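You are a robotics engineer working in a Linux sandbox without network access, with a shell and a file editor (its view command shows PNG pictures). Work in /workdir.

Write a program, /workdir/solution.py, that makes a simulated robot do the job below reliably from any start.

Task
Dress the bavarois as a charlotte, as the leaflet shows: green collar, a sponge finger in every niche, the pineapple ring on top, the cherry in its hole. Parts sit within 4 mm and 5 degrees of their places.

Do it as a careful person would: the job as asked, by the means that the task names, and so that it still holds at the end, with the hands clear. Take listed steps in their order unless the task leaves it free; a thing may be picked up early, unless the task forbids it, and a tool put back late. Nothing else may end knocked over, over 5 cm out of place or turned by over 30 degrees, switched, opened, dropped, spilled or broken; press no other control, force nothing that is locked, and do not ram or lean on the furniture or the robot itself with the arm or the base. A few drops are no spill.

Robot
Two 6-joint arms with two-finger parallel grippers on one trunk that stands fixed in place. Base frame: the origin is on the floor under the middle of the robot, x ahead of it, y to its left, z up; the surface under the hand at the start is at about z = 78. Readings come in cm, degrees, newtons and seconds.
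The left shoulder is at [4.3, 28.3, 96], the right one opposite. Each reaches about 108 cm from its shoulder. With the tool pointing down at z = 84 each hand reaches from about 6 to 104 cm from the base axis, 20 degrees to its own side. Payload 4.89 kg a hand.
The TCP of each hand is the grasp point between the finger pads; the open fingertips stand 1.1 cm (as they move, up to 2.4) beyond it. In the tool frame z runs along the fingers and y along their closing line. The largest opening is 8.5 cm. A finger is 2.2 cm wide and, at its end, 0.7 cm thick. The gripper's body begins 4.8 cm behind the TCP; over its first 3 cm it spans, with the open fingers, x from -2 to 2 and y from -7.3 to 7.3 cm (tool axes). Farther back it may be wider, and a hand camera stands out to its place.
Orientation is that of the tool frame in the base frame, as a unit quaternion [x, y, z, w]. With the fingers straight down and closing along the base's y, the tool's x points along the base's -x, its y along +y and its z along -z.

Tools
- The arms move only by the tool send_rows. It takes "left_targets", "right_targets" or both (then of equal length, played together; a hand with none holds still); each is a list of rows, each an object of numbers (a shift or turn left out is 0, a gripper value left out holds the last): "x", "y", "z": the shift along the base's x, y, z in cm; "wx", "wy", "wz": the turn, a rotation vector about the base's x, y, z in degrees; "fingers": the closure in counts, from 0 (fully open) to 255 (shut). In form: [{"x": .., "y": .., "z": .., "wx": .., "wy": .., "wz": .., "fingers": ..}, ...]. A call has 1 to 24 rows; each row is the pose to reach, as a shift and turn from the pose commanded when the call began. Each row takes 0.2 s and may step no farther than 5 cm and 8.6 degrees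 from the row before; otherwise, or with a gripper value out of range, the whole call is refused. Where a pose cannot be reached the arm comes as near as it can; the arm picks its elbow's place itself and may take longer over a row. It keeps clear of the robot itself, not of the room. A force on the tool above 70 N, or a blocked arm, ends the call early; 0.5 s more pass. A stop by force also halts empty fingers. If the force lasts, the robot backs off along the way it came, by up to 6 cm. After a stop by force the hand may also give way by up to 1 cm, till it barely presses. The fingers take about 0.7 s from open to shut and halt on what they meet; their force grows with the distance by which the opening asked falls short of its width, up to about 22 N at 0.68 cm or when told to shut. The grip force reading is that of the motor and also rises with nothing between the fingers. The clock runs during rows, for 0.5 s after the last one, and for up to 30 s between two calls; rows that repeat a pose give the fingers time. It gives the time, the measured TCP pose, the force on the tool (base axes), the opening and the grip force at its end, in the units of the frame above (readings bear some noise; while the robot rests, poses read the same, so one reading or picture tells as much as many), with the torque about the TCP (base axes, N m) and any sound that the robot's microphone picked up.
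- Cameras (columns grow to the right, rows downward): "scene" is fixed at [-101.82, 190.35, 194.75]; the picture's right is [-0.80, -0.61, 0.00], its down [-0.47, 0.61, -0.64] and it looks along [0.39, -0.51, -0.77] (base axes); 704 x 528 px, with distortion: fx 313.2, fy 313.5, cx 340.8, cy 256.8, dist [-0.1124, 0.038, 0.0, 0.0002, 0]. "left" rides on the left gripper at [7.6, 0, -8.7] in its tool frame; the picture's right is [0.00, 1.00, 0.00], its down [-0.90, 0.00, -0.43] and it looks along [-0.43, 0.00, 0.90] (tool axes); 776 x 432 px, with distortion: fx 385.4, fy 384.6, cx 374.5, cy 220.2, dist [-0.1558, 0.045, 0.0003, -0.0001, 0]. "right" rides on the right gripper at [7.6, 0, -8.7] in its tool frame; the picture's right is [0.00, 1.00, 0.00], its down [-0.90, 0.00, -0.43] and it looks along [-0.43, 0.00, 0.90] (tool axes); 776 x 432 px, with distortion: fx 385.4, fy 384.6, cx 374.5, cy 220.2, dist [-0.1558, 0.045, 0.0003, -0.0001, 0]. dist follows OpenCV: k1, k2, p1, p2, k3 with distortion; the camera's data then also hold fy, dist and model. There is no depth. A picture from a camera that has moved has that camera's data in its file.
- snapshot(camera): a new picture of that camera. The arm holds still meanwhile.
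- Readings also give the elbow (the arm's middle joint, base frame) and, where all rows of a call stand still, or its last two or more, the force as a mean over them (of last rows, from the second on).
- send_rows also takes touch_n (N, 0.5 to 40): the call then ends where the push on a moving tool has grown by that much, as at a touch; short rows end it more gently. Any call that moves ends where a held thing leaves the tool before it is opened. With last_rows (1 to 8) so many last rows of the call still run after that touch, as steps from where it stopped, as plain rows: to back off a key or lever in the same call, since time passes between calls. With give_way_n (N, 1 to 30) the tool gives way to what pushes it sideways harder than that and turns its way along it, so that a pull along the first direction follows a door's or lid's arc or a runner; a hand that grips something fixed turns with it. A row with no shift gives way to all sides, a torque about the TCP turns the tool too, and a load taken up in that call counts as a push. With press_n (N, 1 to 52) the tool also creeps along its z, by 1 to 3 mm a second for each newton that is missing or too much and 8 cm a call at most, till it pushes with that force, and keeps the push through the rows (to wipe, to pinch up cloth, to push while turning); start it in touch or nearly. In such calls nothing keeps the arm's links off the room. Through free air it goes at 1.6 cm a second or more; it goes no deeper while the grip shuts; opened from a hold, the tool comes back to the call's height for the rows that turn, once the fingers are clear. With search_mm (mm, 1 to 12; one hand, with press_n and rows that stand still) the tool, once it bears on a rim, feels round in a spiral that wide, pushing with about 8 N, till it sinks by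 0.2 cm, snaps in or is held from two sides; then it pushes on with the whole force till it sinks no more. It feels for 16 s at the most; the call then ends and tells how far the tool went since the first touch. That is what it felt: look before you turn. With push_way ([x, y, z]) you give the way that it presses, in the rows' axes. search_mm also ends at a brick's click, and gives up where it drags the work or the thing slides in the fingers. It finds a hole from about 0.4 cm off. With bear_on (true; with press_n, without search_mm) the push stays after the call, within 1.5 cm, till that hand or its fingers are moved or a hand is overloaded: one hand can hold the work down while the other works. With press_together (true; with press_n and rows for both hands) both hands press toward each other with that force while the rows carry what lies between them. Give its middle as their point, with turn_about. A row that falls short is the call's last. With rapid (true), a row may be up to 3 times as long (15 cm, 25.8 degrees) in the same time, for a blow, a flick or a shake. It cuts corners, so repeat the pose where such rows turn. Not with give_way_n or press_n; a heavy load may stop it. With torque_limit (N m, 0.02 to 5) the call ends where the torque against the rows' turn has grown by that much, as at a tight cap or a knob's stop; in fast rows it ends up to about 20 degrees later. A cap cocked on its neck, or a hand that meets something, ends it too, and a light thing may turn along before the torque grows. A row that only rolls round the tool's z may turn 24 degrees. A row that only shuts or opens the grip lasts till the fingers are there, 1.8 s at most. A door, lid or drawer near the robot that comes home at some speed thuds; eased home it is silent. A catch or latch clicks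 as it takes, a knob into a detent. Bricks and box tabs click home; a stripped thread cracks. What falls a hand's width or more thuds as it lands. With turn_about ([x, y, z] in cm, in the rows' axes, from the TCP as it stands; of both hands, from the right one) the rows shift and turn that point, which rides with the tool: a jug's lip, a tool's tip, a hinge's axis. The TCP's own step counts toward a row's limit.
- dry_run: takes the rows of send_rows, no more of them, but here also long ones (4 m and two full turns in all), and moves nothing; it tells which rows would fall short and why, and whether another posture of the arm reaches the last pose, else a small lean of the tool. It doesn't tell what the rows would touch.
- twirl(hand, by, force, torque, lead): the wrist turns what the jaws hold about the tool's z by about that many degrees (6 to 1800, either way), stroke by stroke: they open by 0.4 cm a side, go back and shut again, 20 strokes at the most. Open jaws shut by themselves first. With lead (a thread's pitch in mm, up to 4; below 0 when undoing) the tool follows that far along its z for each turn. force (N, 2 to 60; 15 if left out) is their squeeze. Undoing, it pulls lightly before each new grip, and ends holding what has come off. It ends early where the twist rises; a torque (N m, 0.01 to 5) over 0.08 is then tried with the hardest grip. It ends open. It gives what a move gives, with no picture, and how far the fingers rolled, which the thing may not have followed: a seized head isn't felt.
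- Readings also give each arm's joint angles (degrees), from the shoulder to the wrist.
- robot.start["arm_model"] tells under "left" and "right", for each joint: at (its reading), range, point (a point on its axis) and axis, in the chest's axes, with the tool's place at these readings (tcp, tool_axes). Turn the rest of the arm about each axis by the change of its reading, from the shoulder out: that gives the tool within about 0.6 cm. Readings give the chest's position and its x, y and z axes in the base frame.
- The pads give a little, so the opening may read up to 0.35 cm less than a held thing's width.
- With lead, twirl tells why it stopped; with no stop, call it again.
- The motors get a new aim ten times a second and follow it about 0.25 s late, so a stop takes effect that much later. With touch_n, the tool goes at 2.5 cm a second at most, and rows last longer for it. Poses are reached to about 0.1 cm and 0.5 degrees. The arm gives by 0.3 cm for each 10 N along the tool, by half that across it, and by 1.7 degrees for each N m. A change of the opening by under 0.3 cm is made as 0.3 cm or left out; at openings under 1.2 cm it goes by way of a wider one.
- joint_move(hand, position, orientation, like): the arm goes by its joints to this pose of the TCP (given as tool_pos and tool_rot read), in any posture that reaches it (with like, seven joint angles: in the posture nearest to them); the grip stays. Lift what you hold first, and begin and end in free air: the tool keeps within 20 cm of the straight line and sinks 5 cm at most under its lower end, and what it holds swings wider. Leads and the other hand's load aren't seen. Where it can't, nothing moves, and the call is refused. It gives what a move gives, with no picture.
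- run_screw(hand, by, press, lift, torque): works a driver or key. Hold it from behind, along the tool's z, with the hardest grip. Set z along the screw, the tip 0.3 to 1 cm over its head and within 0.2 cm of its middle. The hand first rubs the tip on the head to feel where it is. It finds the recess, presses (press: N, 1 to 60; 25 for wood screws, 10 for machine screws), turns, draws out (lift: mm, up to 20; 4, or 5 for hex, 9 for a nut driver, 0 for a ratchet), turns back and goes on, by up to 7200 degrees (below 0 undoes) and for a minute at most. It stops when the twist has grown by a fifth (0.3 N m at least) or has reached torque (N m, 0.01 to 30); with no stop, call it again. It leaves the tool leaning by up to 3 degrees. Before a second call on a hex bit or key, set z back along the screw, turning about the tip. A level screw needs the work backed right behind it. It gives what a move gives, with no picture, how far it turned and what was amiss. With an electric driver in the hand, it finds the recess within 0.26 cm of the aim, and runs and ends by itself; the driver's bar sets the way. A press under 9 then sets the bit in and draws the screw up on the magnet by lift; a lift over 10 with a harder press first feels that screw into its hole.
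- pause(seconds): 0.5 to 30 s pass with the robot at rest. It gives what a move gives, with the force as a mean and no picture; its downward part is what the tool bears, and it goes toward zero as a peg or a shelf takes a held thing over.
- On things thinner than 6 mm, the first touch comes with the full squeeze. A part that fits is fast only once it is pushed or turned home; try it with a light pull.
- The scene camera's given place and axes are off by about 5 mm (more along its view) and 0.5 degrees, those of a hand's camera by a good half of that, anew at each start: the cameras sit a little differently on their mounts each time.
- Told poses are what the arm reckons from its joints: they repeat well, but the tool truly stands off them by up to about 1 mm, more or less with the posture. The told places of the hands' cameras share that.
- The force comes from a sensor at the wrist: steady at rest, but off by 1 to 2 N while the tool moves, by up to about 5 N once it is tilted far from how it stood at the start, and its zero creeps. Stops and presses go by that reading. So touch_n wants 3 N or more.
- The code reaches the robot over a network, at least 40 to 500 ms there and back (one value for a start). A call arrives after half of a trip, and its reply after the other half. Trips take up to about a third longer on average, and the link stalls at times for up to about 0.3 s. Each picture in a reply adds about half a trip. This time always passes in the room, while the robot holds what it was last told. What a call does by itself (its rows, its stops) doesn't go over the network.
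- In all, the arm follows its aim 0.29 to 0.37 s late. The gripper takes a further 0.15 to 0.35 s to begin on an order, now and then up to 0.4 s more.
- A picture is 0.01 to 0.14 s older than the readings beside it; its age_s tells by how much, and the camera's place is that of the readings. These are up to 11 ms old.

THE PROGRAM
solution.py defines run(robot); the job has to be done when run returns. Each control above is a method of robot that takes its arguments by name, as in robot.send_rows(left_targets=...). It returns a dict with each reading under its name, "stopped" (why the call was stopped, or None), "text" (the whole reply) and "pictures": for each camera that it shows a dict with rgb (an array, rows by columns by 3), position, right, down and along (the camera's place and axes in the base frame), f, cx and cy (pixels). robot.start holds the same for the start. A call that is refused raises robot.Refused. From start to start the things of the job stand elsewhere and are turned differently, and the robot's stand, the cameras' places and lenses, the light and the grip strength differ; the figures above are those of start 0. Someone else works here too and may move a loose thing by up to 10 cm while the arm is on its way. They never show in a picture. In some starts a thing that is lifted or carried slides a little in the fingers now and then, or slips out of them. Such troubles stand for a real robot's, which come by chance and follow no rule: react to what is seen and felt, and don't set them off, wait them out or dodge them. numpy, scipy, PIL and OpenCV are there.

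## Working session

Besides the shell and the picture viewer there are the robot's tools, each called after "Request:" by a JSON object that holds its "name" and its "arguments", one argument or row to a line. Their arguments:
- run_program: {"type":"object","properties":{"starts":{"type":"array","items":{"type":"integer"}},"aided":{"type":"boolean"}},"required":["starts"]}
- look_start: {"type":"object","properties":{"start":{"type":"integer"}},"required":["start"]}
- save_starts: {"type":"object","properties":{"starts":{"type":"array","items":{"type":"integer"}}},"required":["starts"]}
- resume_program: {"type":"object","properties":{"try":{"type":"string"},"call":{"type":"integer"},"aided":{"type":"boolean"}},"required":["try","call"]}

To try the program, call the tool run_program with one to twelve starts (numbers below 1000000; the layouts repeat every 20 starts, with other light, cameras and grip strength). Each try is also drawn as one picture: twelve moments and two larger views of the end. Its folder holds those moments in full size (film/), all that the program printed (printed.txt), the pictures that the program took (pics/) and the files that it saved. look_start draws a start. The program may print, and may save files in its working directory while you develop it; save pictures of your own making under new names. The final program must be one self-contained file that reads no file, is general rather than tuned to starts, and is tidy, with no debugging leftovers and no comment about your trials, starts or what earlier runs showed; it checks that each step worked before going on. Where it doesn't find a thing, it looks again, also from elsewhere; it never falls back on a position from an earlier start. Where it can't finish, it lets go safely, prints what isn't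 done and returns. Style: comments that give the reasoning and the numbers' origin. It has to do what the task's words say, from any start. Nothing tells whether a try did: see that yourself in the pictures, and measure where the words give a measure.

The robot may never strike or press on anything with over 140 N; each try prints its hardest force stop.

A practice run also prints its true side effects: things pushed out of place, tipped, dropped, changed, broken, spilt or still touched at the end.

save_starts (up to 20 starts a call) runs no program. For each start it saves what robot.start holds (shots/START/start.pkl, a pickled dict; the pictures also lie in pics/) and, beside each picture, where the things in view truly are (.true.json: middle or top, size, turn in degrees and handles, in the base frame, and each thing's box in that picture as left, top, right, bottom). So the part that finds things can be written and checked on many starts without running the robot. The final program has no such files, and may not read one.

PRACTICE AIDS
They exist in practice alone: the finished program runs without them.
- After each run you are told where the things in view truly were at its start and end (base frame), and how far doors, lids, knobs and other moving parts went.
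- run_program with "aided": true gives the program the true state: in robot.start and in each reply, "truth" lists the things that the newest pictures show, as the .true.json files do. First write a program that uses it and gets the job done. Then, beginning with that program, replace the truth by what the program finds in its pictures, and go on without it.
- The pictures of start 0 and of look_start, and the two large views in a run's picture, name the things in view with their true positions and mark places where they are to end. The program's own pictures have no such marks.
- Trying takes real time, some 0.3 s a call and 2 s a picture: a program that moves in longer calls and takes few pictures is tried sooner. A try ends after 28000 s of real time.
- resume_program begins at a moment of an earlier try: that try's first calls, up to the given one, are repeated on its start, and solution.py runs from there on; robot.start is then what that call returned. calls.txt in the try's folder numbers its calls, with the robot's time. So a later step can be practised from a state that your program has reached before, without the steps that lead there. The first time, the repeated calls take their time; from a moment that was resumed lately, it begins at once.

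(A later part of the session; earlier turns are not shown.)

View /workdir/a.png

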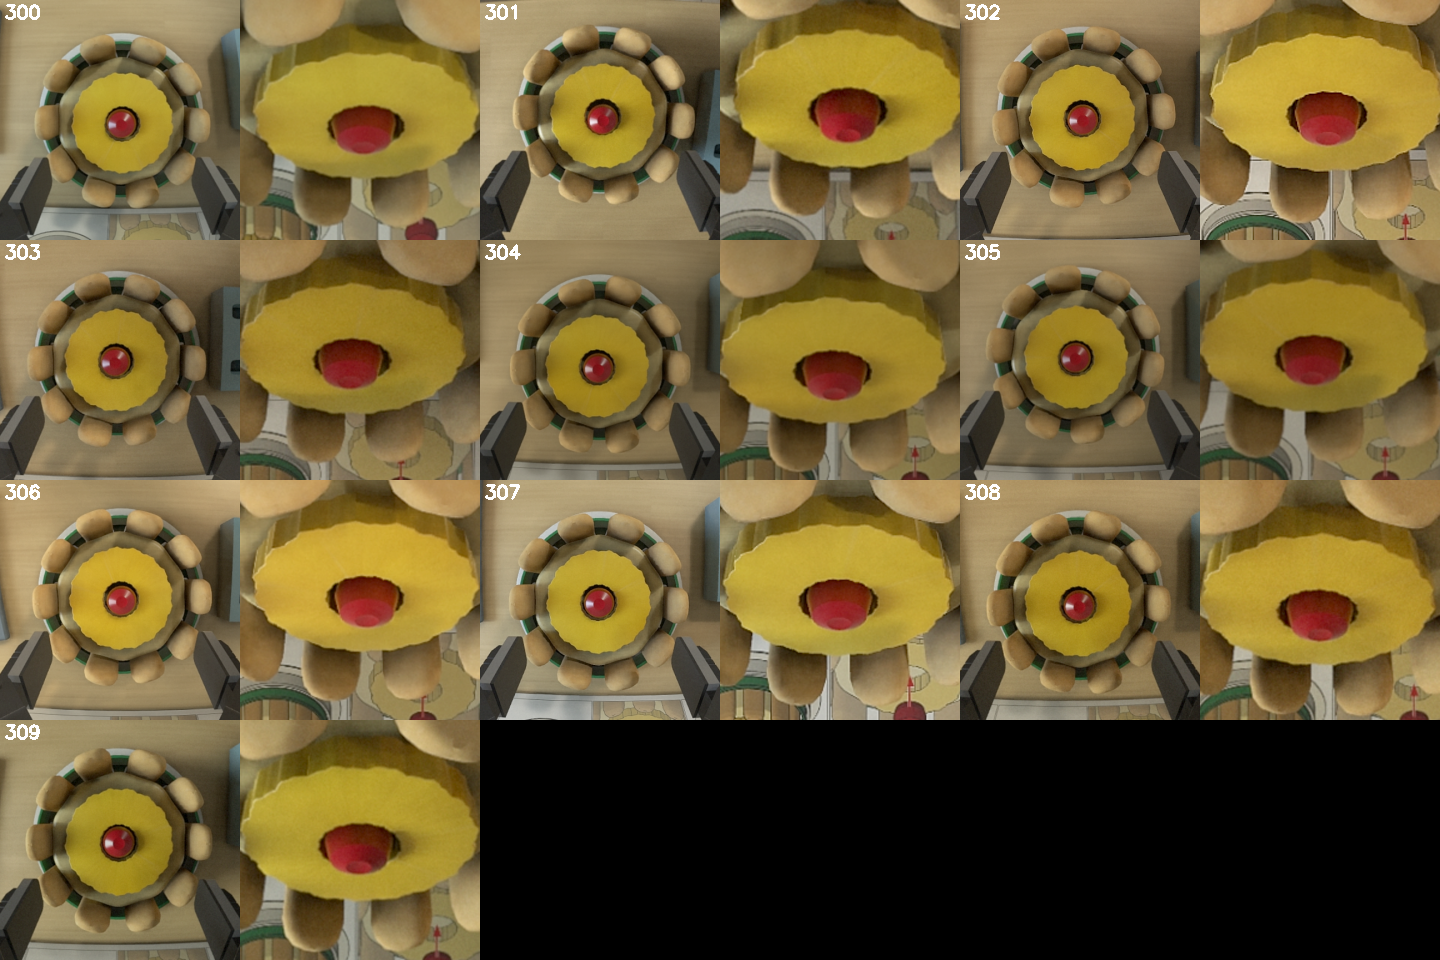

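View /workdir/runs/029_start301/film.png

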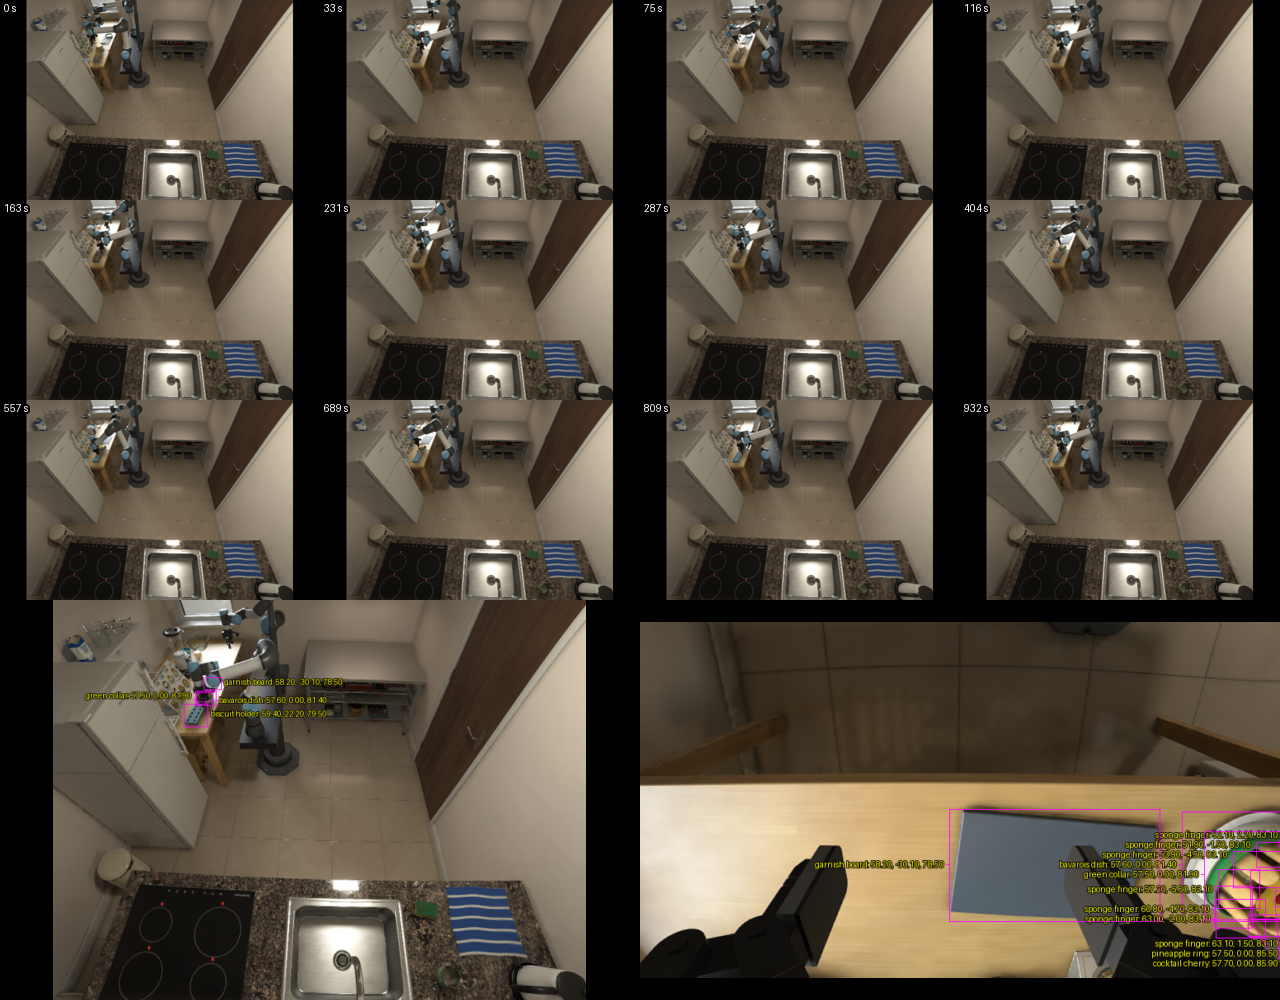

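View /workdir/runs/029_start302/film.png

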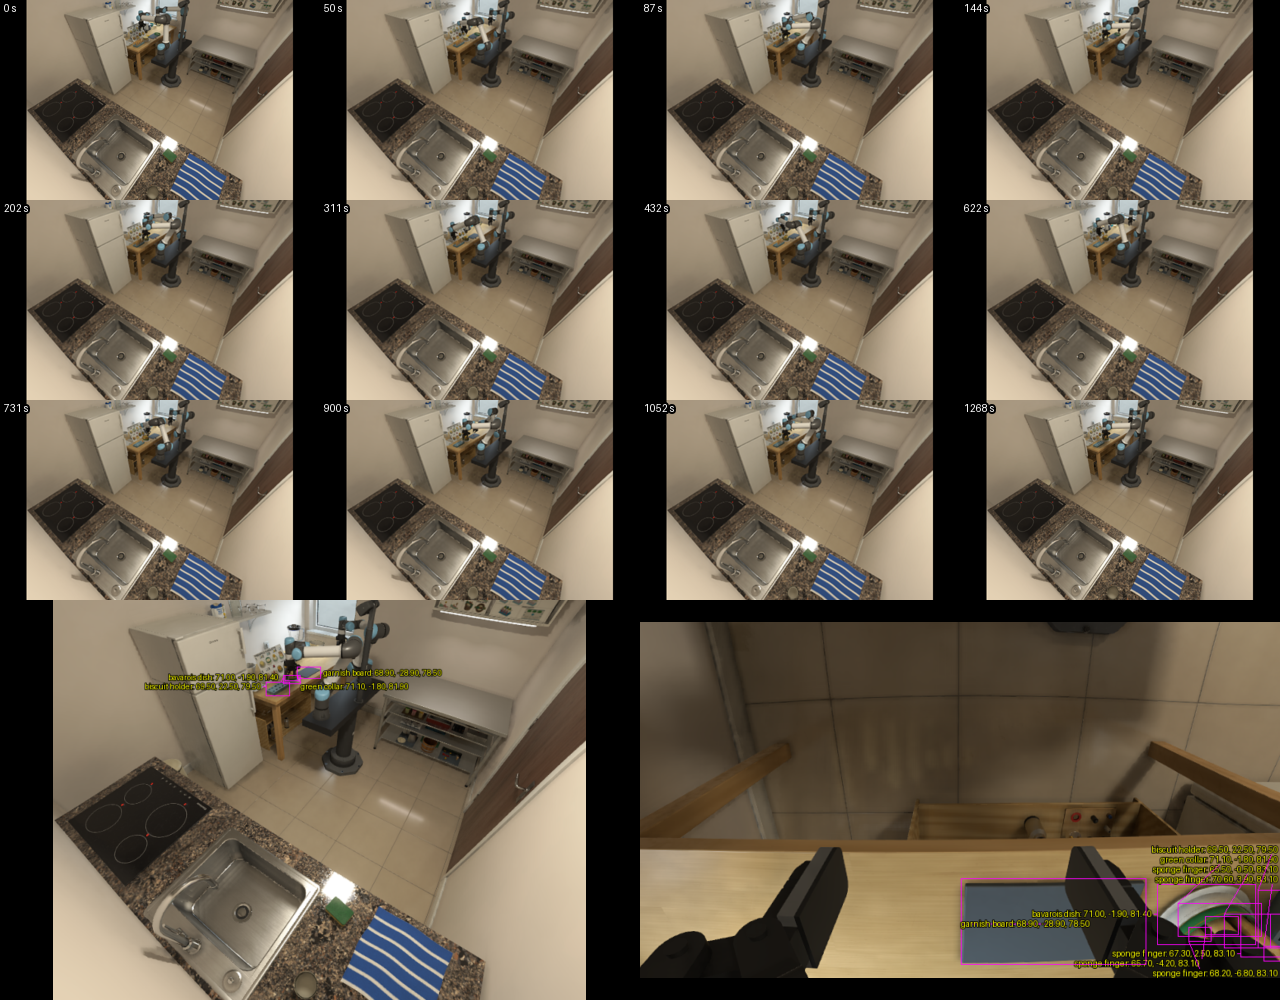

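```bash
cd /workdir && sed -n 640,1441p solution.py | head -c 29000
```

```text
def counts(opening):
    """The closure that gives an opening: 0 is 8.5 cm, 255 is shut."""
    return int(round(255 * (1 - opening / 8.5)))


def gripper_points(opening):
    """Points on the jaws, the body, the wrist and the camera, in the tool frame."""
    return np.vstack(jaw_solids(opening) + [circle(4.5, z, 12) for z in (-9, -14, -19, -24)]
                     + [corners((5.5, 9.6), (-3, 0, 3), (-7, -11))])


def tool_yaw(pose):
    return wrap(bearing(pose.R[:, 1]) - 90)


def backed(tool, distance):
    """The tool's pose, drawn back along its fingers."""
    return tool.moved(-distance * tool.axis)


class Hand:
    """One arm with its gripper and camera."""

    def __init__(self, robot, side):
        self.robot, self.side, self.reading = robot, side, robot.start
        self.aim = self.pose           # the commanded pose, from which rows are counted
        self.camera = Camera(robot.start["pictures"][side], self.pose)
        self.shoulder = np.add(robot.start["chest position"],
                               robot.start["arm_model"][side]["point"][0])
        self.source = None             # the tool's pose where it took what it now holds

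    @property
    def pose(self):
        return Pose(self.reading[self.side + "_tool_pos"],
                    Rotation.from_quat(self.reading[self.side + "_tool_rot"]).as_matrix())

    @property
    def opening(self):
        return self.reading[self.side + "_width"]

    @property
    def squeeze(self):
        return self.reading[self.side + "_finger_force"]

    def overreach(self, tool):
        """By how much a pose is too far.  The wrist lies 24.2 cm behind the TCP; the arm's
        two long links make 83.7 cm and its offsets 8.9 cm, of which 2 cm are kept spare."""
        wrist = backed(tool, 24.2).p - self.shoulder
        return np.hypot(*wrist[:2]) - 6.9 - np.sqrt(max(83.7 ** 2 - wrist[2] ** 2, 0))

    def is_cramped(self, tool):
        """The elbow cannot fold to bring the wrist within 31 cm of the shoulder's axis."""
        return np.hypot(*(backed(tool, 24.2).p - self.shoulder)[:2]) < 31

    def picture(self):
        picture = self.robot.snapshot(camera=self.side)["pictures"][self.side]
        return View(picture, self.camera, self.opening)

    def send(self, rows, **options):
        self.reading = self.robot.send_rows(**{self.side + "_targets": rows}, **options)
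        if self.reading["stopped"]:
            self.aim = self.pose
        return not self.reading["stopped"]

    def move(self, goal, step=3.0, touch=None, opening=None):
        """Goes straight to a pose in rows of that step; tells whether it got there."""
        options = {} if touch is None else {"touch_n": touch}
        fingers = {} if opening is None else {"fingers": counts(opening)}
        while True:
            way = np.r_[goal.p - self.aim.p, turn_of(goal.R @ self.aim.R.T)]
            count = int(max(np.linalg.norm(way[:3]) / step, np.linalg.norm(way[3:]) / 8)) + 1
            # Two more rows at the goal let the arm settle; a call takes 24 at most.
            shares = np.minimum(np.arange(1, min(count + 2, 24) + 1) / count, 1)
            if not self.send([dict(zip(("x", "y", "z", "wx", "wy", "wz"), map(float, way * share)),
                                   **fingers) for share in shares], **options):
                return False
            self.aim = self.aim.moved(way[:3] * shares[-1], way[3:] * shares[-1])
            miss = np.r_[self.pose.p - self.aim.p, turn_of(self.pose.R @ self.aim.R.T)]
            if np.linalg.norm(miss[:3]) > 0.6 or np.linalg.norm(miss[3:]) > 2.5:
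                self.aim = self.pose     # a pose that is missed is no longer the commanded one
                return False
            if touch is None:            # in free air the readings keep the sum from drifting
                self.aim = self.aim.moved(0.25 * miss[:3], 0.25 * miss[3:])
            if shares[-1] == 1:
                return True

    def travel(self, goal, height, opening=None):
        """Goes up to a safe height, across, and down to a pose."""
        start = Pose((*self.aim.p[:2], max(self.aim.p[2], height)), self.aim.R)
        over = Pose((*goal.p[:2], max(goal.p[2], height)), goal.R)
        legs = [start, over, goal]
        if abs(tool_yaw(over) - tool_yaw(start)) > 135:   # the wrist cannot turn round the back
            legs.insert(1, Pose((start.p + over.p) / 2,
                                pointing_down((tool_yaw(over) + tool_yaw(start)) / 2)))
        return all(self.move(leg, opening=opening) for leg in legs
                   if leg is goal and opening is not None or not self.is_at(leg))

    def is_at(self, pose):
        return (np.linalg.norm(pose.p - self.aim.p) < 0.15
                and np.linalg.norm(turn_of(pose.R @ self.aim.R.T)) < 0.6)

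    def settle(self):
        """A reply may come while the jaws still move, so they are read a second later."""
        self.reading = self.robot.pause(seconds=1.0)

    def jaws(self, closure):
        self.send([{"fingers": int(closure)}])
        self.settle()

    def pinch(self, widest, narrowest, force):
        """Takes hold of a soft thing.  Asked for a millimetre less than the thing's width
        the jaws would press with 20 N, so they try one count (0.33 mm) after another.
        They make no change under 3 mm, hence the step back in between."""
        for closure in range(counts(widest), counts(narrowest) + 1):
            self.jaws(closure)
            if self.squeeze >= force:
                return True
            self.send([{"fingers": closure - 12}])
        return False


# ----------------------------------------------------------------------------
# The job
# ----------------------------------------------------------------------------
# size:  its radius and half its height.
# gape:  the opening on the way down: its width and about 0.6 cm a side.
# pinch: the range of openings in which the jaws meet it, and a force that holds it.  Food dents
#        from 7 N, and one more count adds up to 3 N.  None for a full squeeze.
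# bite:  how far the fingertips reach below its middle.
# play:  how far it may shift and turn in the jaws.
# solid: what it hides of the dish.
Part = namedtuple("Part", "name pattern shape size gape pinch bite play solid")
COLLAR_PART = Part("collar", COLLAR_PATTERN, collar_shape(), size=(COLLAR_OUT, COLLAR_H / 2),
                   gape=1.4, pinch=None, bite=0.3, play=(0.1, 0.1, 0.4, 2, 2, 2), solid=None)
RING_PART = Part("pineapple ring", RING_PATTERN, ring_shape(), size=(RING_OUT, RING_H / 2),
                 gape=8.5, pinch=(7.27, 6.8, 2.2), bite=0.3,
                 play=(0.2, 0.2, 0.2, 3, 3, 3), solid=RING)
CHERRY_PART = Part("cherry", CHERRY_PATTERN, convex_shape(BALL, "red"),
                   size=(CHERRY_R, CHERRY_H / 2), gape=3.6, pinch=(2.13, 1.8, 0.8), bite=0.55,
                   play=(0.1, 0.1, 0.2, 0.01, 0.01, 0.01), solid=BALL)
# A sponge finger is held by its top 1.9 cm, which stand above the bavarois.
SPONGE_PART = Part("sponge finger", None, held_sponge_shape, size=(SPONGE_W / 2, SPONGE_H / 2),
                   gape=2.4, pinch=(1.13, 0.97, 1.5), bite=1.9 - SPONGE_H / 2,
                   play=(0.04, 0.04, 0.1, 0.1, 0.1, 0.05), solid=SPONGE)
LOOSE = (COLLAR_PART, RING_PART, CHERRY_PART)

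TOLERANCE = 0.4                    # the task's 4 mm
WELL_PLACED = TOLERANCE - 0.15     # what is left of them beside the error of measuring
TALLEST = POCKET_Z + SPONGE_H      # sponge fingers, in the dish or the holder
LEAFLET_SLOPE = 0.36               # its face leans back by 9.6 cm over its 26.5 cm
LEAFLET_H = 26.5
PARKING = {"left": (38, 40, 105), "right": (38, -44, 105)}     # clear of the other arm's work
# Poses from which the cameras cover the table between them, the fingertips above the
# leaflet.  The left hand stays near the robot, as a fridge stands at the table's left end.
SURVEY = [("left", (46, 14, 114), 8), ("right", (42, -10, 112), 0), ("right", (64, -10, 112), 0),
          ("right", (64, -45, 112), 0), ("right", (42, -45, 112), 0)]
ANY_YAW = sorted(range(-90, 91, 5), key=abs)       # for a round part, the handiest first
ALL_ROUND = (-90, 0, 90)                           # yaws from which every niche shows
# A pocket leaves a sponge finger 0.1 cm each way.  Where its foot catches on the edge, it is
# tried by these steps aside: first along its width, which the camera judges least well.
SIDESTEPS = [(0, 0), (0.15, 0), (-0.15, 0), (0, 0.15), (0, -0.15), (0.35, 0), (-0.35, 0)]


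def gap(first, second):
    """The level distance between two poses."""
    return float(np.linalg.norm((first.p - second.p)[:2]))


class Charlotte:
    def __init__(self, robot):
        self.left, self.right = Hand(robot, "left"), Hand(robot, "right")
        self.dish = self.holder = self.board = None
        self.places = {}           # where the loose parts were last seen, by name
        self.seated = set()        # the loose parts that are in their places, by name
        self.filled = set()        # the niches with a sponge finger
        self.stock = set()         # the holder's slots with one
        self.holder_seen_by = None
        self.setbacks = 0          # in the present step; each makes it go about things differently

    # ---- where things are, and are to be ----

    @property
    def table(self):
        return TABLE_Z if self.dish is None else self.dish.p[2]

    def seat(self, part):
        return self.dish.raised(part.size[1] + (LEDGE_Z if part is COLLAR_PART else CREAM_Z))

    def niche(self, k):
        """The pose of a sponge finger in a niche: its width lies along the bavarois,
        and its y points inward."""
        return (self.dish @ Pose(R=turn(360 / NICHES * k * Z))
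                @ Pose((NICHE_R, 0, POCKET_Z + SPONGE_H / 2), turn(90 * Z)))

    def slot(self, k):
        return self.holder @ Pose((*SLOTS[k], SLOT_Z + SPONGE_H / 2))

    def dressing(self, but=None):
        """The solids that stand in the dish so far."""
        ring = [self.seat(RING_PART)(RING)] if RING_PART.name in self.seated else []
        return ring + [self.niche(k)(SPONGE) for k in self.filled if k != but]

    def clearance(self, tool, opening, part=None, behind=-np.inf):
        """How far the hand stays from all known things but the part it is after.
        The leaflet stands behind the dish, and behind any part that lies farther back."""
        points = tool(gripper_points(opening))
        posts = [(self.dish.p, PLATE_R, PLATE_Z), (self.dish.p, WALL_R, WALL_Z),
                 (self.dish.p, CREAM_R, CREAM_Z)]
        posts += [(self.niche(k).p, SPONGE_W / 2, TALLEST) for k in self.filled]
        posts += [(self.holder((x, 0, 0)), 6.0, TALLEST) for x in (-7, -3.5, 0, 3.5, 7)]
        for each in LOOSE:
            pose = self.seat(each) if each.name in self.seated else self.places.get(each.name)
            if each is not part and pose is not None:
                posts.append((pose.p, each.size[0], pose.p[2] - self.table + each.size[1] + 0.5))
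        height = points[:, 2] - self.table
        gaps = [np.maximum(np.linalg.norm((points - middle)[:, :2], axis=1) - radius, height - top)
                for middle, radius, top in posts]
        if self.board is not None:
            # Parts lie on and against the board, so a quarter of the room has to do there.
            beyond = abs(self.board.inverse()(points)) - np.multiply(BOARD_SIZE, (0.5, 0.5, 1))
            gaps.append(4 * np.max(beyond - (0.2, 0.2, 0), 1))
        foot = max(self.dish.p[0] + PLATE_R, behind)
        gaps.append(np.maximum(foot + LEAFLET_SLOPE * height - points[:, 0], height - LEAFLET_H))
        return float(np.min(gaps))

    # ---- moving and looking ----

    def safe_height(self, hand):
        """The TCP's height at which the fingertips (2.5 cm lower) pass over all things with
        1 cm to spare; a sponge finger hangs 7 cm lower still."""
        return self.table + TALLEST + (3.5 if hand.source is None else 10.5)

    def park(self, hand):
        hand.travel(Pose(PARKING[hand.side], pointing_down()), self.safe_height(hand))

    def go(self, hand, goal, opening=None):
        """Takes an empty hand to a pose, with the other one out of its way."""
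        self.park(self.left if hand is self.right else self.right)
        if hand.overreach(goal) > 0.5 or not hand.travel(goal, self.safe_height(hand), opening):
            raise Setback(f"the {hand.side} hand did not get to {np.round(goal.p)}")

    def viewpoint(self, hand, target, distance, yaw, pitch):
        """The tool's pose that aims the camera at a point, drawn in to where the arm reaches."""
        eye = Pose(R=pointing_down(yaw, pitch)) @ hand.camera.on_tool
        tool = Pose(target - distance * eye.axis - eye.p, pointing_down(yaw, pitch))
        if hand.is_cramped(tool) and pitch > -20:
            return self.viewpoint(hand, target, distance, yaw, pitch - 5)
        while max(hand.overreach(tool), hand.overreach(tool.raised(4))) > 0:
            tool = tool.moved(0.5 * unit((hand.shoulder - tool.p) * (1, 1, 0)))
        return tool

    def look(self, hand, target, distance, yaw=0, pitch=0, behind=-np.inf):
        """A picture of a point; from farther off where the hand would have no room."""
        tool = self.viewpoint(hand, target, distance, yaw, pitch)
        while self.clearance(tool, 8.5, behind=behind) < 1.5:
            distance += 1.5
            tool = self.viewpoint(hand, target, distance, yaw, pitch)
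        self.go(hand, tool, 8.5)
        return hand.picture()

    def survey(self, attempt):
        """Pictures of the whole table; each attempt takes them from other places."""
        shift, yaw = [((0, 0, 0), 0), ((-3, -9, 2), 25), ((2, 6, 0), -25)][attempt % 3]
        views = []
        for side, place, pitch in SURVEY:
            hand = getattr(self, side)
            self.go(hand, Pose(np.add(place, shift), pointing_down(yaw, pitch)), 8.5)
            views.append(hand.picture())
        return views

    # ---- dish, holder and board ----

    def best_standing(self, views, pattern, shape, yaws):
        """The match of a pattern in these views that the shape's outline bears out best."""
        matches = sorted(((score, pose, view) for view in views
                          for score, pose in spot(view, pattern, self.table)[:3]),
                         key=lambda match: -match[0])[:6]
        fits = [fit(shape(pose), pose.moved(0, yaw * Z), [view], STANDING, 1.2)
                for _, pose, view in matches for yaw in yaws]
        fits = [each for each in fits if each.support > 0.6 and each.count > 40]
        return max(fits, key=lambda each: each.support * each.count ** 0.25).pose if fits else None

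    def find_dish(self, views):
        """Takes the dish's pose from these views, and keeps the niches' numbering."""
        def shape(pose):
            return dish_shape([solid + pose.p - self.dish.p for solid in self.dressing()])

        pose = self.best_standing(views, DISH_PATTERN, shape, (0, 12, 24))
        if pose is not None:
            before = -90 if self.dish is None else self.dish.yaw
            self.dish = Pose(pose.p, turn((before + wrap(pose.yaw - before, 360 / NICHES)) * Z))
        return pose is not None

    def find_holder(self, views):
        def shape(pose):
            return box_shape(HOLDER_SIZE,
                             [pose(SPONGE + (*xy, SLOT_Z + SPONGE_H / 2)) for xy in SLOTS])

        pose = self.best_standing(views, HOLDER_PATTERN, shape, (0,))
        if pose is not None:
            self.holder = Pose(pose.p, turn((wrap(pose.yaw + 90, 180) - 90) * Z))
        return pose is not None

    def find_board(self, views):
        pose = self.best_standing(views, BOARD_PATTERN, lambda _: box_shape(BOARD_SIZE), (0,))
        self.board = pose or self.board
        return pose is not None

    def track_board(self, views):
        """Measures the board again where these views show enough of it; tells whether they did."""
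        if self.board is None:
            return False
        result = fit(box_shape(BOARD_SIZE), self.board, views, STANDING, 1.0)
        if result.support < 0.6 or result.count < 60:
            return False
        self.board = result.pose
        return True

    def get_bearings(self):
        """Finds everything roughly."""
        for attempt in range(3):
            views = self.survey(attempt)
            if self.find_dish(views) and self.find_holder(views):
                self.find_board(views)
                for part in LOOSE:
                    self.places.update({part.name: pose for pose in self.leads(part, views)[:1]})
                return
        raise Setback("the dish or the holder is not to be seen")

    def calibrate(self, hand):
        """Finds the camera's error on its mount: seen from all round, the dish has to stay put.
        The dish's pose then is the one that this arm's own readings give it."""
        target = self.dish.raised(3).p
        views = [self.look(hand, target, *way) for way in (
            (24, -90, 0), (27, -45, -15), (21, 0, 15), (27, 45, -15), (24, 90, 0), (22, 0, -5))]
        hand.camera.error = Pose()
        self.find_dish(views[-1:])
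        result = fit(dish_shape(), self.dish, views, (2, 2, 0.01, 0.01, 0.01, 10), 1.0, True)
        if result.support < 0.7:
            raise Setback("the pictures of the dish do not agree")
        self.dish = result.pose

    def track_dish(self, views, solids=()):
        """Measures the dish again, as it slides at a light push; tells whether it was there."""
        result = fit(dish_shape(self.dressing() + list(solids)), self.dish, views,
                     (0.5, 0.5, 0.001, 0.001, 0.001, 0.7))
        if result.support < 0.5 or result.count < 25:
            return False
        self.dish = result.pose
        return True

    def view_dish(self, hand, yaws):
        """Pictures of the dish from some sides, and its pose from them."""
        for attempt in range(4):
            views = [self.look(hand, self.dish.raised(5).p, 22, yaw, -5) for yaw in yaws]
            if self.track_dish(views):
                return views
            if not self.find_dish(views[-1:]):
                self.find_dish(self.survey(attempt))
        raise Setback("the dish is not to be found")

    def view_holder(self, hand):
        """Measures the holder with this hand's camera and sees which slots hold a finger."""
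        for attempt in range(4):
            # The fingers are seen best against the holder: from above, and from its right.
            views = [self.look(hand, self.holder.raised(3).p, 29, yaw, -15) for yaw in (0, 60)]
            if self.find_holder(views):
                sponges = [self.slot(k)(SPONGE) for k in range(len(SLOTS))]
                result = fit(box_shape(HOLDER_SIZE, sponges), self.holder, views, STANDING)
                if result.support > 0.6:
                    self.holder, self.holder_seen_by = result.pose, hand
                    self.stock = {k for k in range(len(SLOTS)) if self.in_slot(k, views)}
                    return
            else:
                self.find_holder(self.survey(attempt))
        raise Setback("the holder is not to be found")

    def view_board(self):
        """The middle of the board's top, which is bare once collar and ring are off."""
        for attempt in range(3):
            if self.board and self.track_board([self.look(self.right, self.board.p, 30)]):
                return self.board.raised(BOARD_SIZE[2])
            self.find_board(self.survey(attempt))
        raise Setback("the garnish board is not to be found")

    def in_slot(self, k, views):
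        """Whether a finger stands in a slot."""
        others = [self.slot(j)(SPONGE) for j in (self.stock if len(views) == 1 else ()) if j != k]
        shape = convex_shape(SPONGE, "sponge", others, HOLDER_SIZE[2] - SLOT_Z - SPONGE_H / 2 + 0.4)
        result = fit(shape, self.slot(k), views, (0.05, 0.05, 0.02, 1, 1, 1), 0.4)
        return result.support > 0.3

    # ---- loose parts ----

    def leads(self, part, views, z=None):
        """Where a part may lie by these views, the likeliest place first."""
        if z is None:
            z = self.table + 0.5 + part.size[1]        # between bare table and the 1 cm board
        return [pose for _, pose in distinct([match for view in views
                                              for match in spot(view, part.pattern, z)])]

    def measure(self, part, guess):
        """The pose of a part that lies within 12 cm of a guess, or None."""
        distance = 15 + 1.2 * part.size[0]
        for _ in range(3):                         # it may be moved between the pictures
            first = self.look(self.right, guess.p, 27, 0, -10)
            near = [pose for pose in self.leads(part, [first], guess.p[2]) if gap(pose, guess) < 12]
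            if not near:
                return None
            guess = fit(part.shape, near[0], [first], FREE, 1.0).pose
            views = [self.look(self.right, guess.p, distance, yaw + (0, 20, -20)[self.setbacks % 3])
                     for yaw in (-40, 40)]
            result = fit(part.shape, guess, views, FREE, 1.0)
            if result.support > 0.4:
                self.track_board([first] + views)
                # What seems to hang in the air behind the dish is a picture on the leaflet.
                real = (result.pose.p[2] < self.table + 3.2
                        or result.pose.p[0] < self.dish.p[0] + PLATE_R)
                return result.pose if real else None
        return None

    def locate(self, part):
        """Measures a part where it was last seen, else on the dish, where it may have slipped
        from the jaws, else wherever the table shows it."""
        guesses = [self.places[part.name]] if part.name in self.places else []
        guesses.append(self.seat(part))
        for attempt in range(4):
            for guess in guesses:
                self.places[part.name] = guess
                pose = self.measure(part, guess)
                if pose is not None:
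                    self.places[part.name] = pose
                    return pose
                del self.places[part.name]
            if attempt < 3:
                guesses = self.leads(part, self.survey(attempt))[:6]
        raise Setback(f"the {part.name} is not to be found")

    # ---- taking and setting down ----

    def grasp(self, part, pose, yaw):
        """The tool's pose for taking a part: along its axis, the collar by its wall."""
        axes = swing(Z, Z if part is CHERRY_PART else pose.axis) @ pointing_down(yaw)
        aside = (COLLAR_IN + COLLAR_OUT) / 2 if part is COLLAR_PART else 0
        width = part.pinch[0] if part.pinch else 0.3
        return Pose(pose.p, axes) @ Pose((0, -aside, part.bite - fingertip(width)))

    def roomiest(self, part, pose, yaws):
        """Of the grasps at these yaws, the first with 1.5 cm of room, else the roomiest.
        The cherry is as wide as a jaw; where it has rolled up to something, it can be taken
        0.6 cm off the jaws' middle."""
        def room(tool):
            return min(1.5, self.clearance(tool, part.gape, part, pose.p[0] + part.size[0]))
        return max((self.grasp(part, pose, yaw) @ Pose(shift * X) for yaw in yaws
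                    for shift in ((0, 0.6, -0.6) if part is CHERRY_PART else (0,))), key=room)

    def varied(self, yaws):
        """After each setback, the next fifth of the yaws comes first."""
        return np.roll(yaws, -(self.setbacks * len(yaws) // 5))

    def take(self, hand, part, pose, tool, check):
        """Takes a part that was seen at a pose, and gives that pose in the tool frame.
        check(view) tells whether it is still there; it is asked before the jaws go down
        round the part, and again before they close."""
        self.go(hand, backed(tool, 4.5), part.gape)
        if not check(hand.picture()):
            raise Setback(f"the {part.name} is no longer where it was")
        if not hand.move(tool, 0.4, touch=4):
            raise Setback(f"the jaws met something on their way to the {part.name}")
        if part is not SPONGE_PART and not check(hand.picture()):
            raise Setback(f"the {part.name} is not between the jaws")
        if part.pinch is None:
            hand.jaws(255)
        if not (hand.pinch(*part.pinch) if part.pinch else hand.opening > 0.1):
            raise Setback(f"the jaws did not get hold of the {part.name}")
        hand.source = tool
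        return tool.inverse() @ pose

    def take_loose(self, part, pose, yaws):
        def check(view):                           # the open jaws leave 0.6 cm to each side
            result = fit(part.shape, pose, [view], SHIFTING)
            return result.support > 0.4 and gap(result.pose, pose) < 0.55
        return self.take(self.right, part, pose, self.roomiest(part, pose, yaws), check)

    def in_hand(self, hand, part, held, view):
        """Measures how a part now sits in the jaws, in which it may have sagged or slid down.
        A slide has to show clearly to be believed."""
        results = [(fit(part.shape, (view.tool @ held).raised(-slide), [view], part.play), slide)
                   for slide in (0, 0.4, 0.8, 1.2)]
        result = max(results, key=lambda each: each[0].support - 0.15 * each[1])[0]
        if result.support < 0.6:                   # the picture leaves doubt: ask the jaws
            hand.settle()
            if hand.squeeze <= 0.4 or hand.opening <= 0.1:     # as empty jaws read
                hand.source = None                 # there is nothing to put back
                raise Setback(f"the {part.name} is not in the jaws")
            if result.support < 0.35:
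                raise Setback(f"the {part.name} does not sit in the jaws as it was taken")
        return view.tool.inverse() @ result.pose

    def carry(self, hand, part, held, goal):
        """Carries a part to a pose of the tool.  A light grip may be taken for a loss,
        so a stop on the way is followed by a look."""
        for _ in range(3):
            if hand.travel(goal, self.safe_height(hand)):
                return
            self.in_hand(hand, part, held, hand.picture())
        raise Setback(f"the {part.name} could not be carried to its place")

    def placing(self, part, held, seat, yaw):
        """The tool's pose that has a held part upright at a seat."""
        axes = pointing_down(yaw)
        if part is not CHERRY_PART:
            axes = swing(axes @ held.axis, Z) @ axes
        return Pose(seat.p - axes @ held.p, axes)

    def sight_dish(self, part, held, view):
        """Measures the dish past a held part; tells whether it has stayed where it was."""
        before = self.dish
        if self.track_dish([view], [] if part.solid is None else [(view.tool @ held)(part.solid)]):
            return gap(before, self.dish) < 0.5
        self.find_dish([view])
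        return False

    def bring(self, hand, part, held, placing, hover):
        """Brings a part over its seat, and gives its pose in the tool frame as seen there.
        placing(held) is the tool's pose at the seat, by the dish's present pose."""
        for _ in range(3):
            self.carry(hand, part, held, placing(held).raised(hover))
            view = hand.picture()
            held = self.in_hand(hand, part, held, view)
            if self.sight_dish(part, held, view):
                return held
        raise Setback("the dish is not where it was")

    def approach(self, hand, tool):
        """Lines up at the present height, then comes down to a pose short of the seat."""
        if not (hand.move(Pose((*tool.p[:2], hand.aim.p[2]), tool.R), 1.0)
                and hand.move(tool, 1.0, touch=4)):
            raise Setback("something is in the way above the seat")

    def lower(self, hand, tool, clear):
        """Lowers what the hand holds by touch, from a height at which it is still clear;
        tells whether it got down.  Caught on an edge, it would stay 1 cm or more too high."""
        for sidestep in SIDESTEPS:
            goal = tool @ Pose((*sidestep, 0))
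            hand.move(goal.raised(clear), 0.5)
            hand.move(goal, 0.2, touch=3)
            if hand.pose.p[2] < goal.p[2] + 0.7:
                return True
        return False

    def set_down(self, hand, tool, clear, opening):
        self.approach(hand, tool.raised(clear))
        if not self.lower(hand, tool, clear):
            raise Setback("the part does not go down to its seat")
        self.release(hand, opening)

    def release(self, hand, opening, rise=6.0):
        hand.jaws(counts(opening))
        hand.source = None
        hand.move(hand.aim.raised(rise), 1.5)

    def let_go(self, hand):
        """Frees a hand after a setback: what it still holds goes back to where it came from."""
        if hand.source is not None:
            if not (hand.travel(hand.source.raised(3), self.safe_heigh
```

```bash
cd /workdir && grep -n "def let_go" solution.py; sed -n '/def let_go/,$p' solution.py; ls runs/029_start301/pics | grep png | head -30 | tr '\n' ' '; ls runs/029_start302/pics | grep png | tail -60 | tr '\n' ' '
```

```text
1203:    def let_go(self, hand):
    def let_go(self, hand):
        """Frees a hand after a setback: what it still holds goes back to where it came from."""
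        if hand.source is not None:
            if not (hand.travel(hand.source.raised(3), self.safe_height(hand))
                    and self.lower(hand, hand.source, 3)):
                print(f"What the {hand.side} hand held did not go all the way back.")
            hand.jaws(counts(np.clip(hand.opening + 0.7, 1.3, 8.5)))
            hand.source = None
        hand.move(hand.aim.raised(max(self.safe_height(hand) - hand.aim.p[2], 0)), 1.5)

    # ---- the steps ----

    def inspect(self, part, shape, freedom):
        """Looks at a part on the dish; gives its pose as seen from its seat."""
        self.seated.add(part.name)
        views = self.view_dish(self.right, (-45, 45))
        self.seated.remove(part.name)
        self.places[part.name] = self.seat(part)
        result = fit(shape, self.seat(part), views, freedom, 0.8)
        if result.support < 0.4:
            raise Setback(f"the {part.name} is not at its place")
        return self.seat(part).inverse() @ result.pose

    def set_collar(self):
        part, hand = COLLAR_PART, self.right

        def yaw():      # the inner jaw has room only in front of one of the bavarois' flats
            return wrap(self.dish.yaw + 90, 360 / NICHES)

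        def placing(held):
            return self.placing(part, held, self.seat(part), yaw())

        held = self.take_loose(part, self.locate(part),
                               self.varied([yaw() + 36 * k for k in (0, -1, 1, -2, 2)]))
        tool = placing(self.bring(hand, part, held, placing, 7))
        self.set_down(hand, tool.raised(-0.3), 1.8, 1.25)      # till it is felt to rest
        error = self.inspect(part, collar_shape(self.dish), (1, 1, 0.5, 3, 3, 3))
        # Caught on the wall, it would stand 0.6 cm higher at one side.
        if max(gap(error, Pose()), *error(circle(COLLAR_OUT, 0, 36))[:, 2]) > WELL_PLACED:
            raise Setback("the collar is not on its ledge")
        self.seated.add(part.name)

    def set_ring(self):
        part, hand = RING_PART, self.right

        def placing(held):
            return self.placing(part, held, self.seat(part), 0)

        held = self.take_loose(part, self.locate(part), self.varied(ANY_YAW))
        tool = placing(self.bring(hand, part, held, placing, 4))
        self.set_down(hand, tool, 1.2, 8.3)
        if gap(self.inspect(part, part.shape, SHIFTING), Pose()) > WELL_PLACED:
            raise Setback("the ring is not in the middle")
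        self.seated.add(part.name)

    def take_sponge(self, hand, yaw):
        """Takes a finger from the holder, with the wrist turned about as it will be at this yaw."""
        if self.holder_seen_by is not hand:
            self.view_holder(hand)
        if not self.stock:
            raise Setback("the holder is empty")
        # The right hand reaches only the nearer slots, so the left begins with the others.
        slot = (min if hand is self.right else max)(
            self.stock, key=lambda k: self.right.overreach(self.slot(k)))
        pose = self.slot(slot)
        tool = self.grasp(SPONGE_PART, pose, pose.yaw if yaw < 0 else pose.yaw + 180)

        def check(view):
            sponges = [self.slot(k)(SPONGE) for k in self.stock]
            result = fit(box_shape(HOLDER_SIZE, sponges), self.holder, [view],
                         (0.2, 0.2, 0.01, 0.01, 0.01, 0.5))
            return (result.support > 0.5 and gap(result.pose, self.holder) < 0.35
                    and self.in_slot(slot, [view]))

        held = self.take(hand, SPONGE_PART, pose, tool, check)
        self.stock.remove(slot)
        hand.move(tool.raised(3), 1.0)
        return held

    def set_sponge(self, k):
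        part, yaw = SPONGE_PART, wrap(self.niche(k).yaw, 180)
        hover = self.grasp(part, self.niche(k), yaw).raised(10)
        hand = self.left if self.left.overreach(hover) < 0 else self.right

        def placing(held, outward=0.0):
            seat = self.niche(k) @ Pose((0, -outward, 0))
            return self.placing(part, held, seat, yaw + wrap(seat.yaw - yaw, 180))

        try:
            held = self.take_sponge(hand, yaw)
        finally:
            self.holder_seen_by = None             # after a setback it is looked at afresh
        clear = LEDGE_Z - POCKET_Z + 0.5
        for _ in range(4):
            held = self.bring(hand, part, held, placing, 9.8)
            # Midway between bavarois and collar, the foot comes down to just above its pocket.
            # From there the camera's small errors tell least, as foot and pocket share them.
            self.approach(hand, placing(held, 0.15).raised(clear))
            if self.sight_dish(part, held, hand.picture()):
                if self.lower(hand, placing(held), clear):
                    break
                # Set down on an edge, a finger swivels in the jaws.
                part = part._replace(play=(0.3, 0.3, 0.1, 4, 4, 0.05))
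        else:
            raise Setback("the sponge finger does not go down into its niche")
        self.release(hand, 1.7, 9.0)
        self.filled.add(k)
        if not any(self.in_niche(k, self.view_dish(hand, yaws)) for yaws in ([yaw], ALL_ROUND)):
            self.filled.remove(k)
            raise Setback("the sponge finger does not stand in its niche")
        self.holder_seen_by = hand

    def in_niche(self, k, views):
        """Whether a finger stands in a niche.  Its own colour is close to the bavarois' and
        washes out in the sun.  But from the side, or from across the dish, it hides some
        20 degrees of the collar's rim, which otherwise shows green."""
        rim, green = self.seat(COLLAR_PART)(COLLAR_RIM), []
        for view in views:
            finger = cv2.erode(view.cover([self.niche(k)(SPONGE)], 0), np.ones((7, 7), np.uint8))
            others = view.cover([self.dish(CREAM), *self.dressing(k)])
            behind = (np.linalg.norm(rim - view.eye.p, axis=1)
                      > np.linalg.norm(self.niche(k).raised(3).p - view.eye.p))
            green += view.shows("green", rim[behind], others | (1 - finger))
        return len(green) >= 8 and np.mean(green) < 0.5

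    def lie(self, pose):
        """The pose of the cherry at this place with the way it lies, from close pictures."""
        self.places.pop(CHERRY_PART.name, None)    # the open jaws come down beside it
        views = [self.look(self.right, pose.p, 14, yaw, pitch, pose.p[0] + CHERRY_R)
                 for yaw, pitch in ((-50, 30), (0, 30), (50, 30), (0, -20))]
        self.places[CHERRY_PART.name] = pose
        result = fit(CHERRY_PART.shape, pose, views, SHIFTING, 0.4)
        if result.support < 0.3:
            raise Setback("the cherry is no longer where it was")
        pose = Pose(result.pose.p, swing(Z, cherry_axis(views, result.pose.p)))
        return pose

    def turn_cherry(self, pose, board):
        """Lays the cherry on the board, nearer to upright.  It is taken with its cap on the
        camera's side, so that the cap comes up as the hand leans over to the bare right;
        at 60 degrees the hand still clears the board.  Where that grasp is not to be had,
        the cherry is only laid down with its cap to the left."""
        part, hand = CHERRY_PART, self.right
        cap = 180 if pose.tilt > 170 else bearing(pose.axis)
        best = wrap(cap - 180)
        yaws = sorted((yaw for yaw in wrap(best + np.arange(0, 360, 5)) if abs(yaw) <= 120),
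                      key=lambda yaw: abs(wrap(yaw - best, 180)) + abs(wrap(yaw - best)) / 100)
        held = self.take_loose(part, pose, yaws)
        askew = wrap(tool_yaw(hand.source) - best)
        axes = pointing_down(np.clip(wrap(askew - 90), -135, 135))
        if abs(askew) < 20:
            axes = turn(min(pose.tilt, 60) * X) @ axes
        # The cherry, or a corner of the leaning fingertips, is to end 1 mm above the board.
        depth = max(CHERRY_R, -np.min(((jaw_solids(2.1)[0] - held.p) @ axes.T)[:, 2]))
        tool = Pose(board.raised(depth + 0.1).p - axes @ held.p, axes)
        self.carry(hand, part, held, tool.raised(2))
        self.set_down(hand, tool, 2, 3.6)
        self.places[part.name] = board.raised(part.size[1])

    def set_cherry(self):
        part, hand = CHERRY_PART, self.right

        def placing(held):
            # The jaws do not fit into the ring's hole, so they let go 1 mm above it.
            tool = self.placing(part, held, self.seat(part), 0)
            lowest = self.seat(RING_PART).p[2] + RING_H / 2 + 0.1 + fingertip(part.pinch[0])
            return tool.raised(max(lowest - tool.p[2], 0))

        for _ in range(7):                         # from its cap to its foot takes three turns
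            pose = self.lie(self.locate(part))
            if pose.tilt < 20:
                break
            self.turn_cherry(pose, self.view_board())
        else:
            raise Setback("the cherry does not stay on its foot")
        held = self.take_loose(part, pose, self.varied(ANY_YAW))
        tool = placing(self.bring(hand, part, held, placing, 5))
        self.set_down(hand, tool, 1.5, 2.6)
        self.places[part.name] = self.seat(part)
        if not self.in_hole(self.view_dish(hand, (-45, 45))):
            raise Setback("the cherry is not in its hole")
        self.seated.add(part.name)

    def in_hole(self, views):
        """Whether the cherry is in the ring's hole: its top then shows red from all sides."""
        top = self.seat(CHERRY_PART)(circle(0.6, 0.5, 12))
        return all(sum(view.shows("red", top)) > 0.6 * len(top) for view in views)

    def review(self):
        """A last look at the whole, as later steps may have disturbed earlier ones."""
        views = self.view_dish(self.right, ALL_ROUND)
        self.filled = {k for k in self.filled if self.in_niche(k, views)}
        sponges = [self.niche(k)(SPONGE) for k in self.filled]
        # Between the fingers too little of the collar shows for a fit, but it has to be green.
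        green = [each for view in views
                 for each in view.shows("green", self.seat(COLLAR_PART)(COLLAR_RIM),
                                        view.cover([self.dish(CREAM), *self.dressing()]))]
        ring = fit(ring_shape(sponges), self.seat(RING_PART), views, SHIFTING)
        if sum(green) <= 0.7 * len(green):
            self.seated.discard(COLLAR_PART.name)
        if ring.support < 0.3 or gap(ring.pose, self.seat(RING_PART)) > TOLERANCE:
            self.seated.discard(RING_PART.name)
        if not (self.in_hole(views) and self.lie(self.seat(CHERRY_PART)).tilt < 20):
            self.seated.discard(CHERRY_PART.name)

    def attempt(self, name, step, *arguments, tries=5):
        """Does a step, again after a setback; tells whether it got done."""
        for self.setbacks in range(tries):
            try:
                step(*arguments)
                return True
            except (Setback, self.right.robot.Refused) as setback:
                print(f"{name}: {setback}")
                for hand in (self.left, self.right):
                    self.let_go(hand)
        return False

    def dress(self):
        """The leaflet's steps.  Where the collar fails, the rest is left undone, as the collar
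        could not be put on over it; without the ring there is no hole for the cherry."""
        if (self.attempt("finding the kit", self.get_bearings, tries=2)
                and all(self.attempt(f"{hand.side} camera", self.calibrate, hand)
                        for hand in (self.left, self.right))
                and self.attempt("collar", self.set_collar)):
            has_ring = self.attempt("pineapple ring", self.set_ring)
            for k in range(NICHES):
                self.attempt(f"sponge finger {k + 1}", self.set_sponge, k, tries=4)
            if has_ring:
                self.attempt("cherry", self.set_cherry)
            self.attempt("last look", self.review, tries=1)
        for hand in (self.left, self.right):
            self.park(hand)
        missing = [part.name for part in LOOSE if part.name not in self.seated]
        missing += [f"sponge finger {k + 1}" for k in range(NICHES) if k not in self.filled]
        print(f"Not done: {', '.join(missing)}." if missing else "All parts are on the charlotte.")


def run(robot):
    Charlotte(robot).dress()
000_left.png 000_right.png 000_scene.png 005_left.png 011_right.png 014_right.png 019_right.png 022_right.png 029_left.png 032_left.png 036_left.png 041_left.png 045_left.png 049_left.png 055_left.png 059_left.png 062_left.png 067_left.png 071_left.png 075_left.png 081_right.png 084_right.png 088_right.png 093_right.png 096_right.png 100_right.png 104_right.png 107_right.png 111_right.png 114_right.png 390_left.png 393_left.png 402_left.png 406_left.png 414_left.png 417_left.png 426_left.png 429_left.png 440_left.png 443_left.png 451_left.png 455_right.png 458_right.png 463_right.png 467_right.png 471_right.png 475_right.png 479_right.png 484_right.png 487_right.png 489_right.png 512_right.png 515_right.png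 519_right.png 523_right.png 527_right.png 531_right.png 536_right.png 540_right.png 543_right.png 545_right.png 568_right.png 571_right.png 575_right.png 579_right.png 583_right.png 587_right.png 592_right.png 596_right.png 599_right.png 601_right.png 624_right.png 627_right.png 631_right.png 635_right.png 639_right.png 643_right.png 647_right.png 652_right.png 654_right.png 666_right.png 676_right.png 679_right.png 682_right.png 686_right.png 689_right.png 693_right.png 696_right.png 699_right.png 702_right.png 
```

```bash
cd /workdir && cat > sheet2.py <<'E'
import cv2,glob,sys,numpy as np
d,a,b=sys.argv[1],int(sys.argv[2]),sys.argv[3]
fs=[f for f in sorted(glob.glob(f'runs/{d}/pics/*.png')) if 'scene' not in f]
fs=fs[a:(None if b=='e' else int(b))]
W=int(sys.argv[4]) if len(sys.argv)>4 else 4
ims=[]
for f in fs:
    im=cv2.resize(cv2.imread(f),(1440//W,1440//W*432//776),interpolation=cv2.INTER_AREA)
    im=(255*(im/255.)**0.75).astype(np.uint8); cv2.putText(im,f.split('/')[-1][:-4],(4,16),0,0.5,(255,255,255),2); ims.append(im)
while len(ims)%W: ims.append(ims[0]*0)
cv2.imwrite(sys.argv[5] if len(sys.argv)>5 else 'a.png',np.vstack([np.hstack(ims[i:i+W]) for i in range(0,len(ims),W)]))
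E
python sheet2.py 029_start301 2 27 5 b.png; python sheet2.py 029_start302 -36 e 6 c.png
```

```text
(no output)
```

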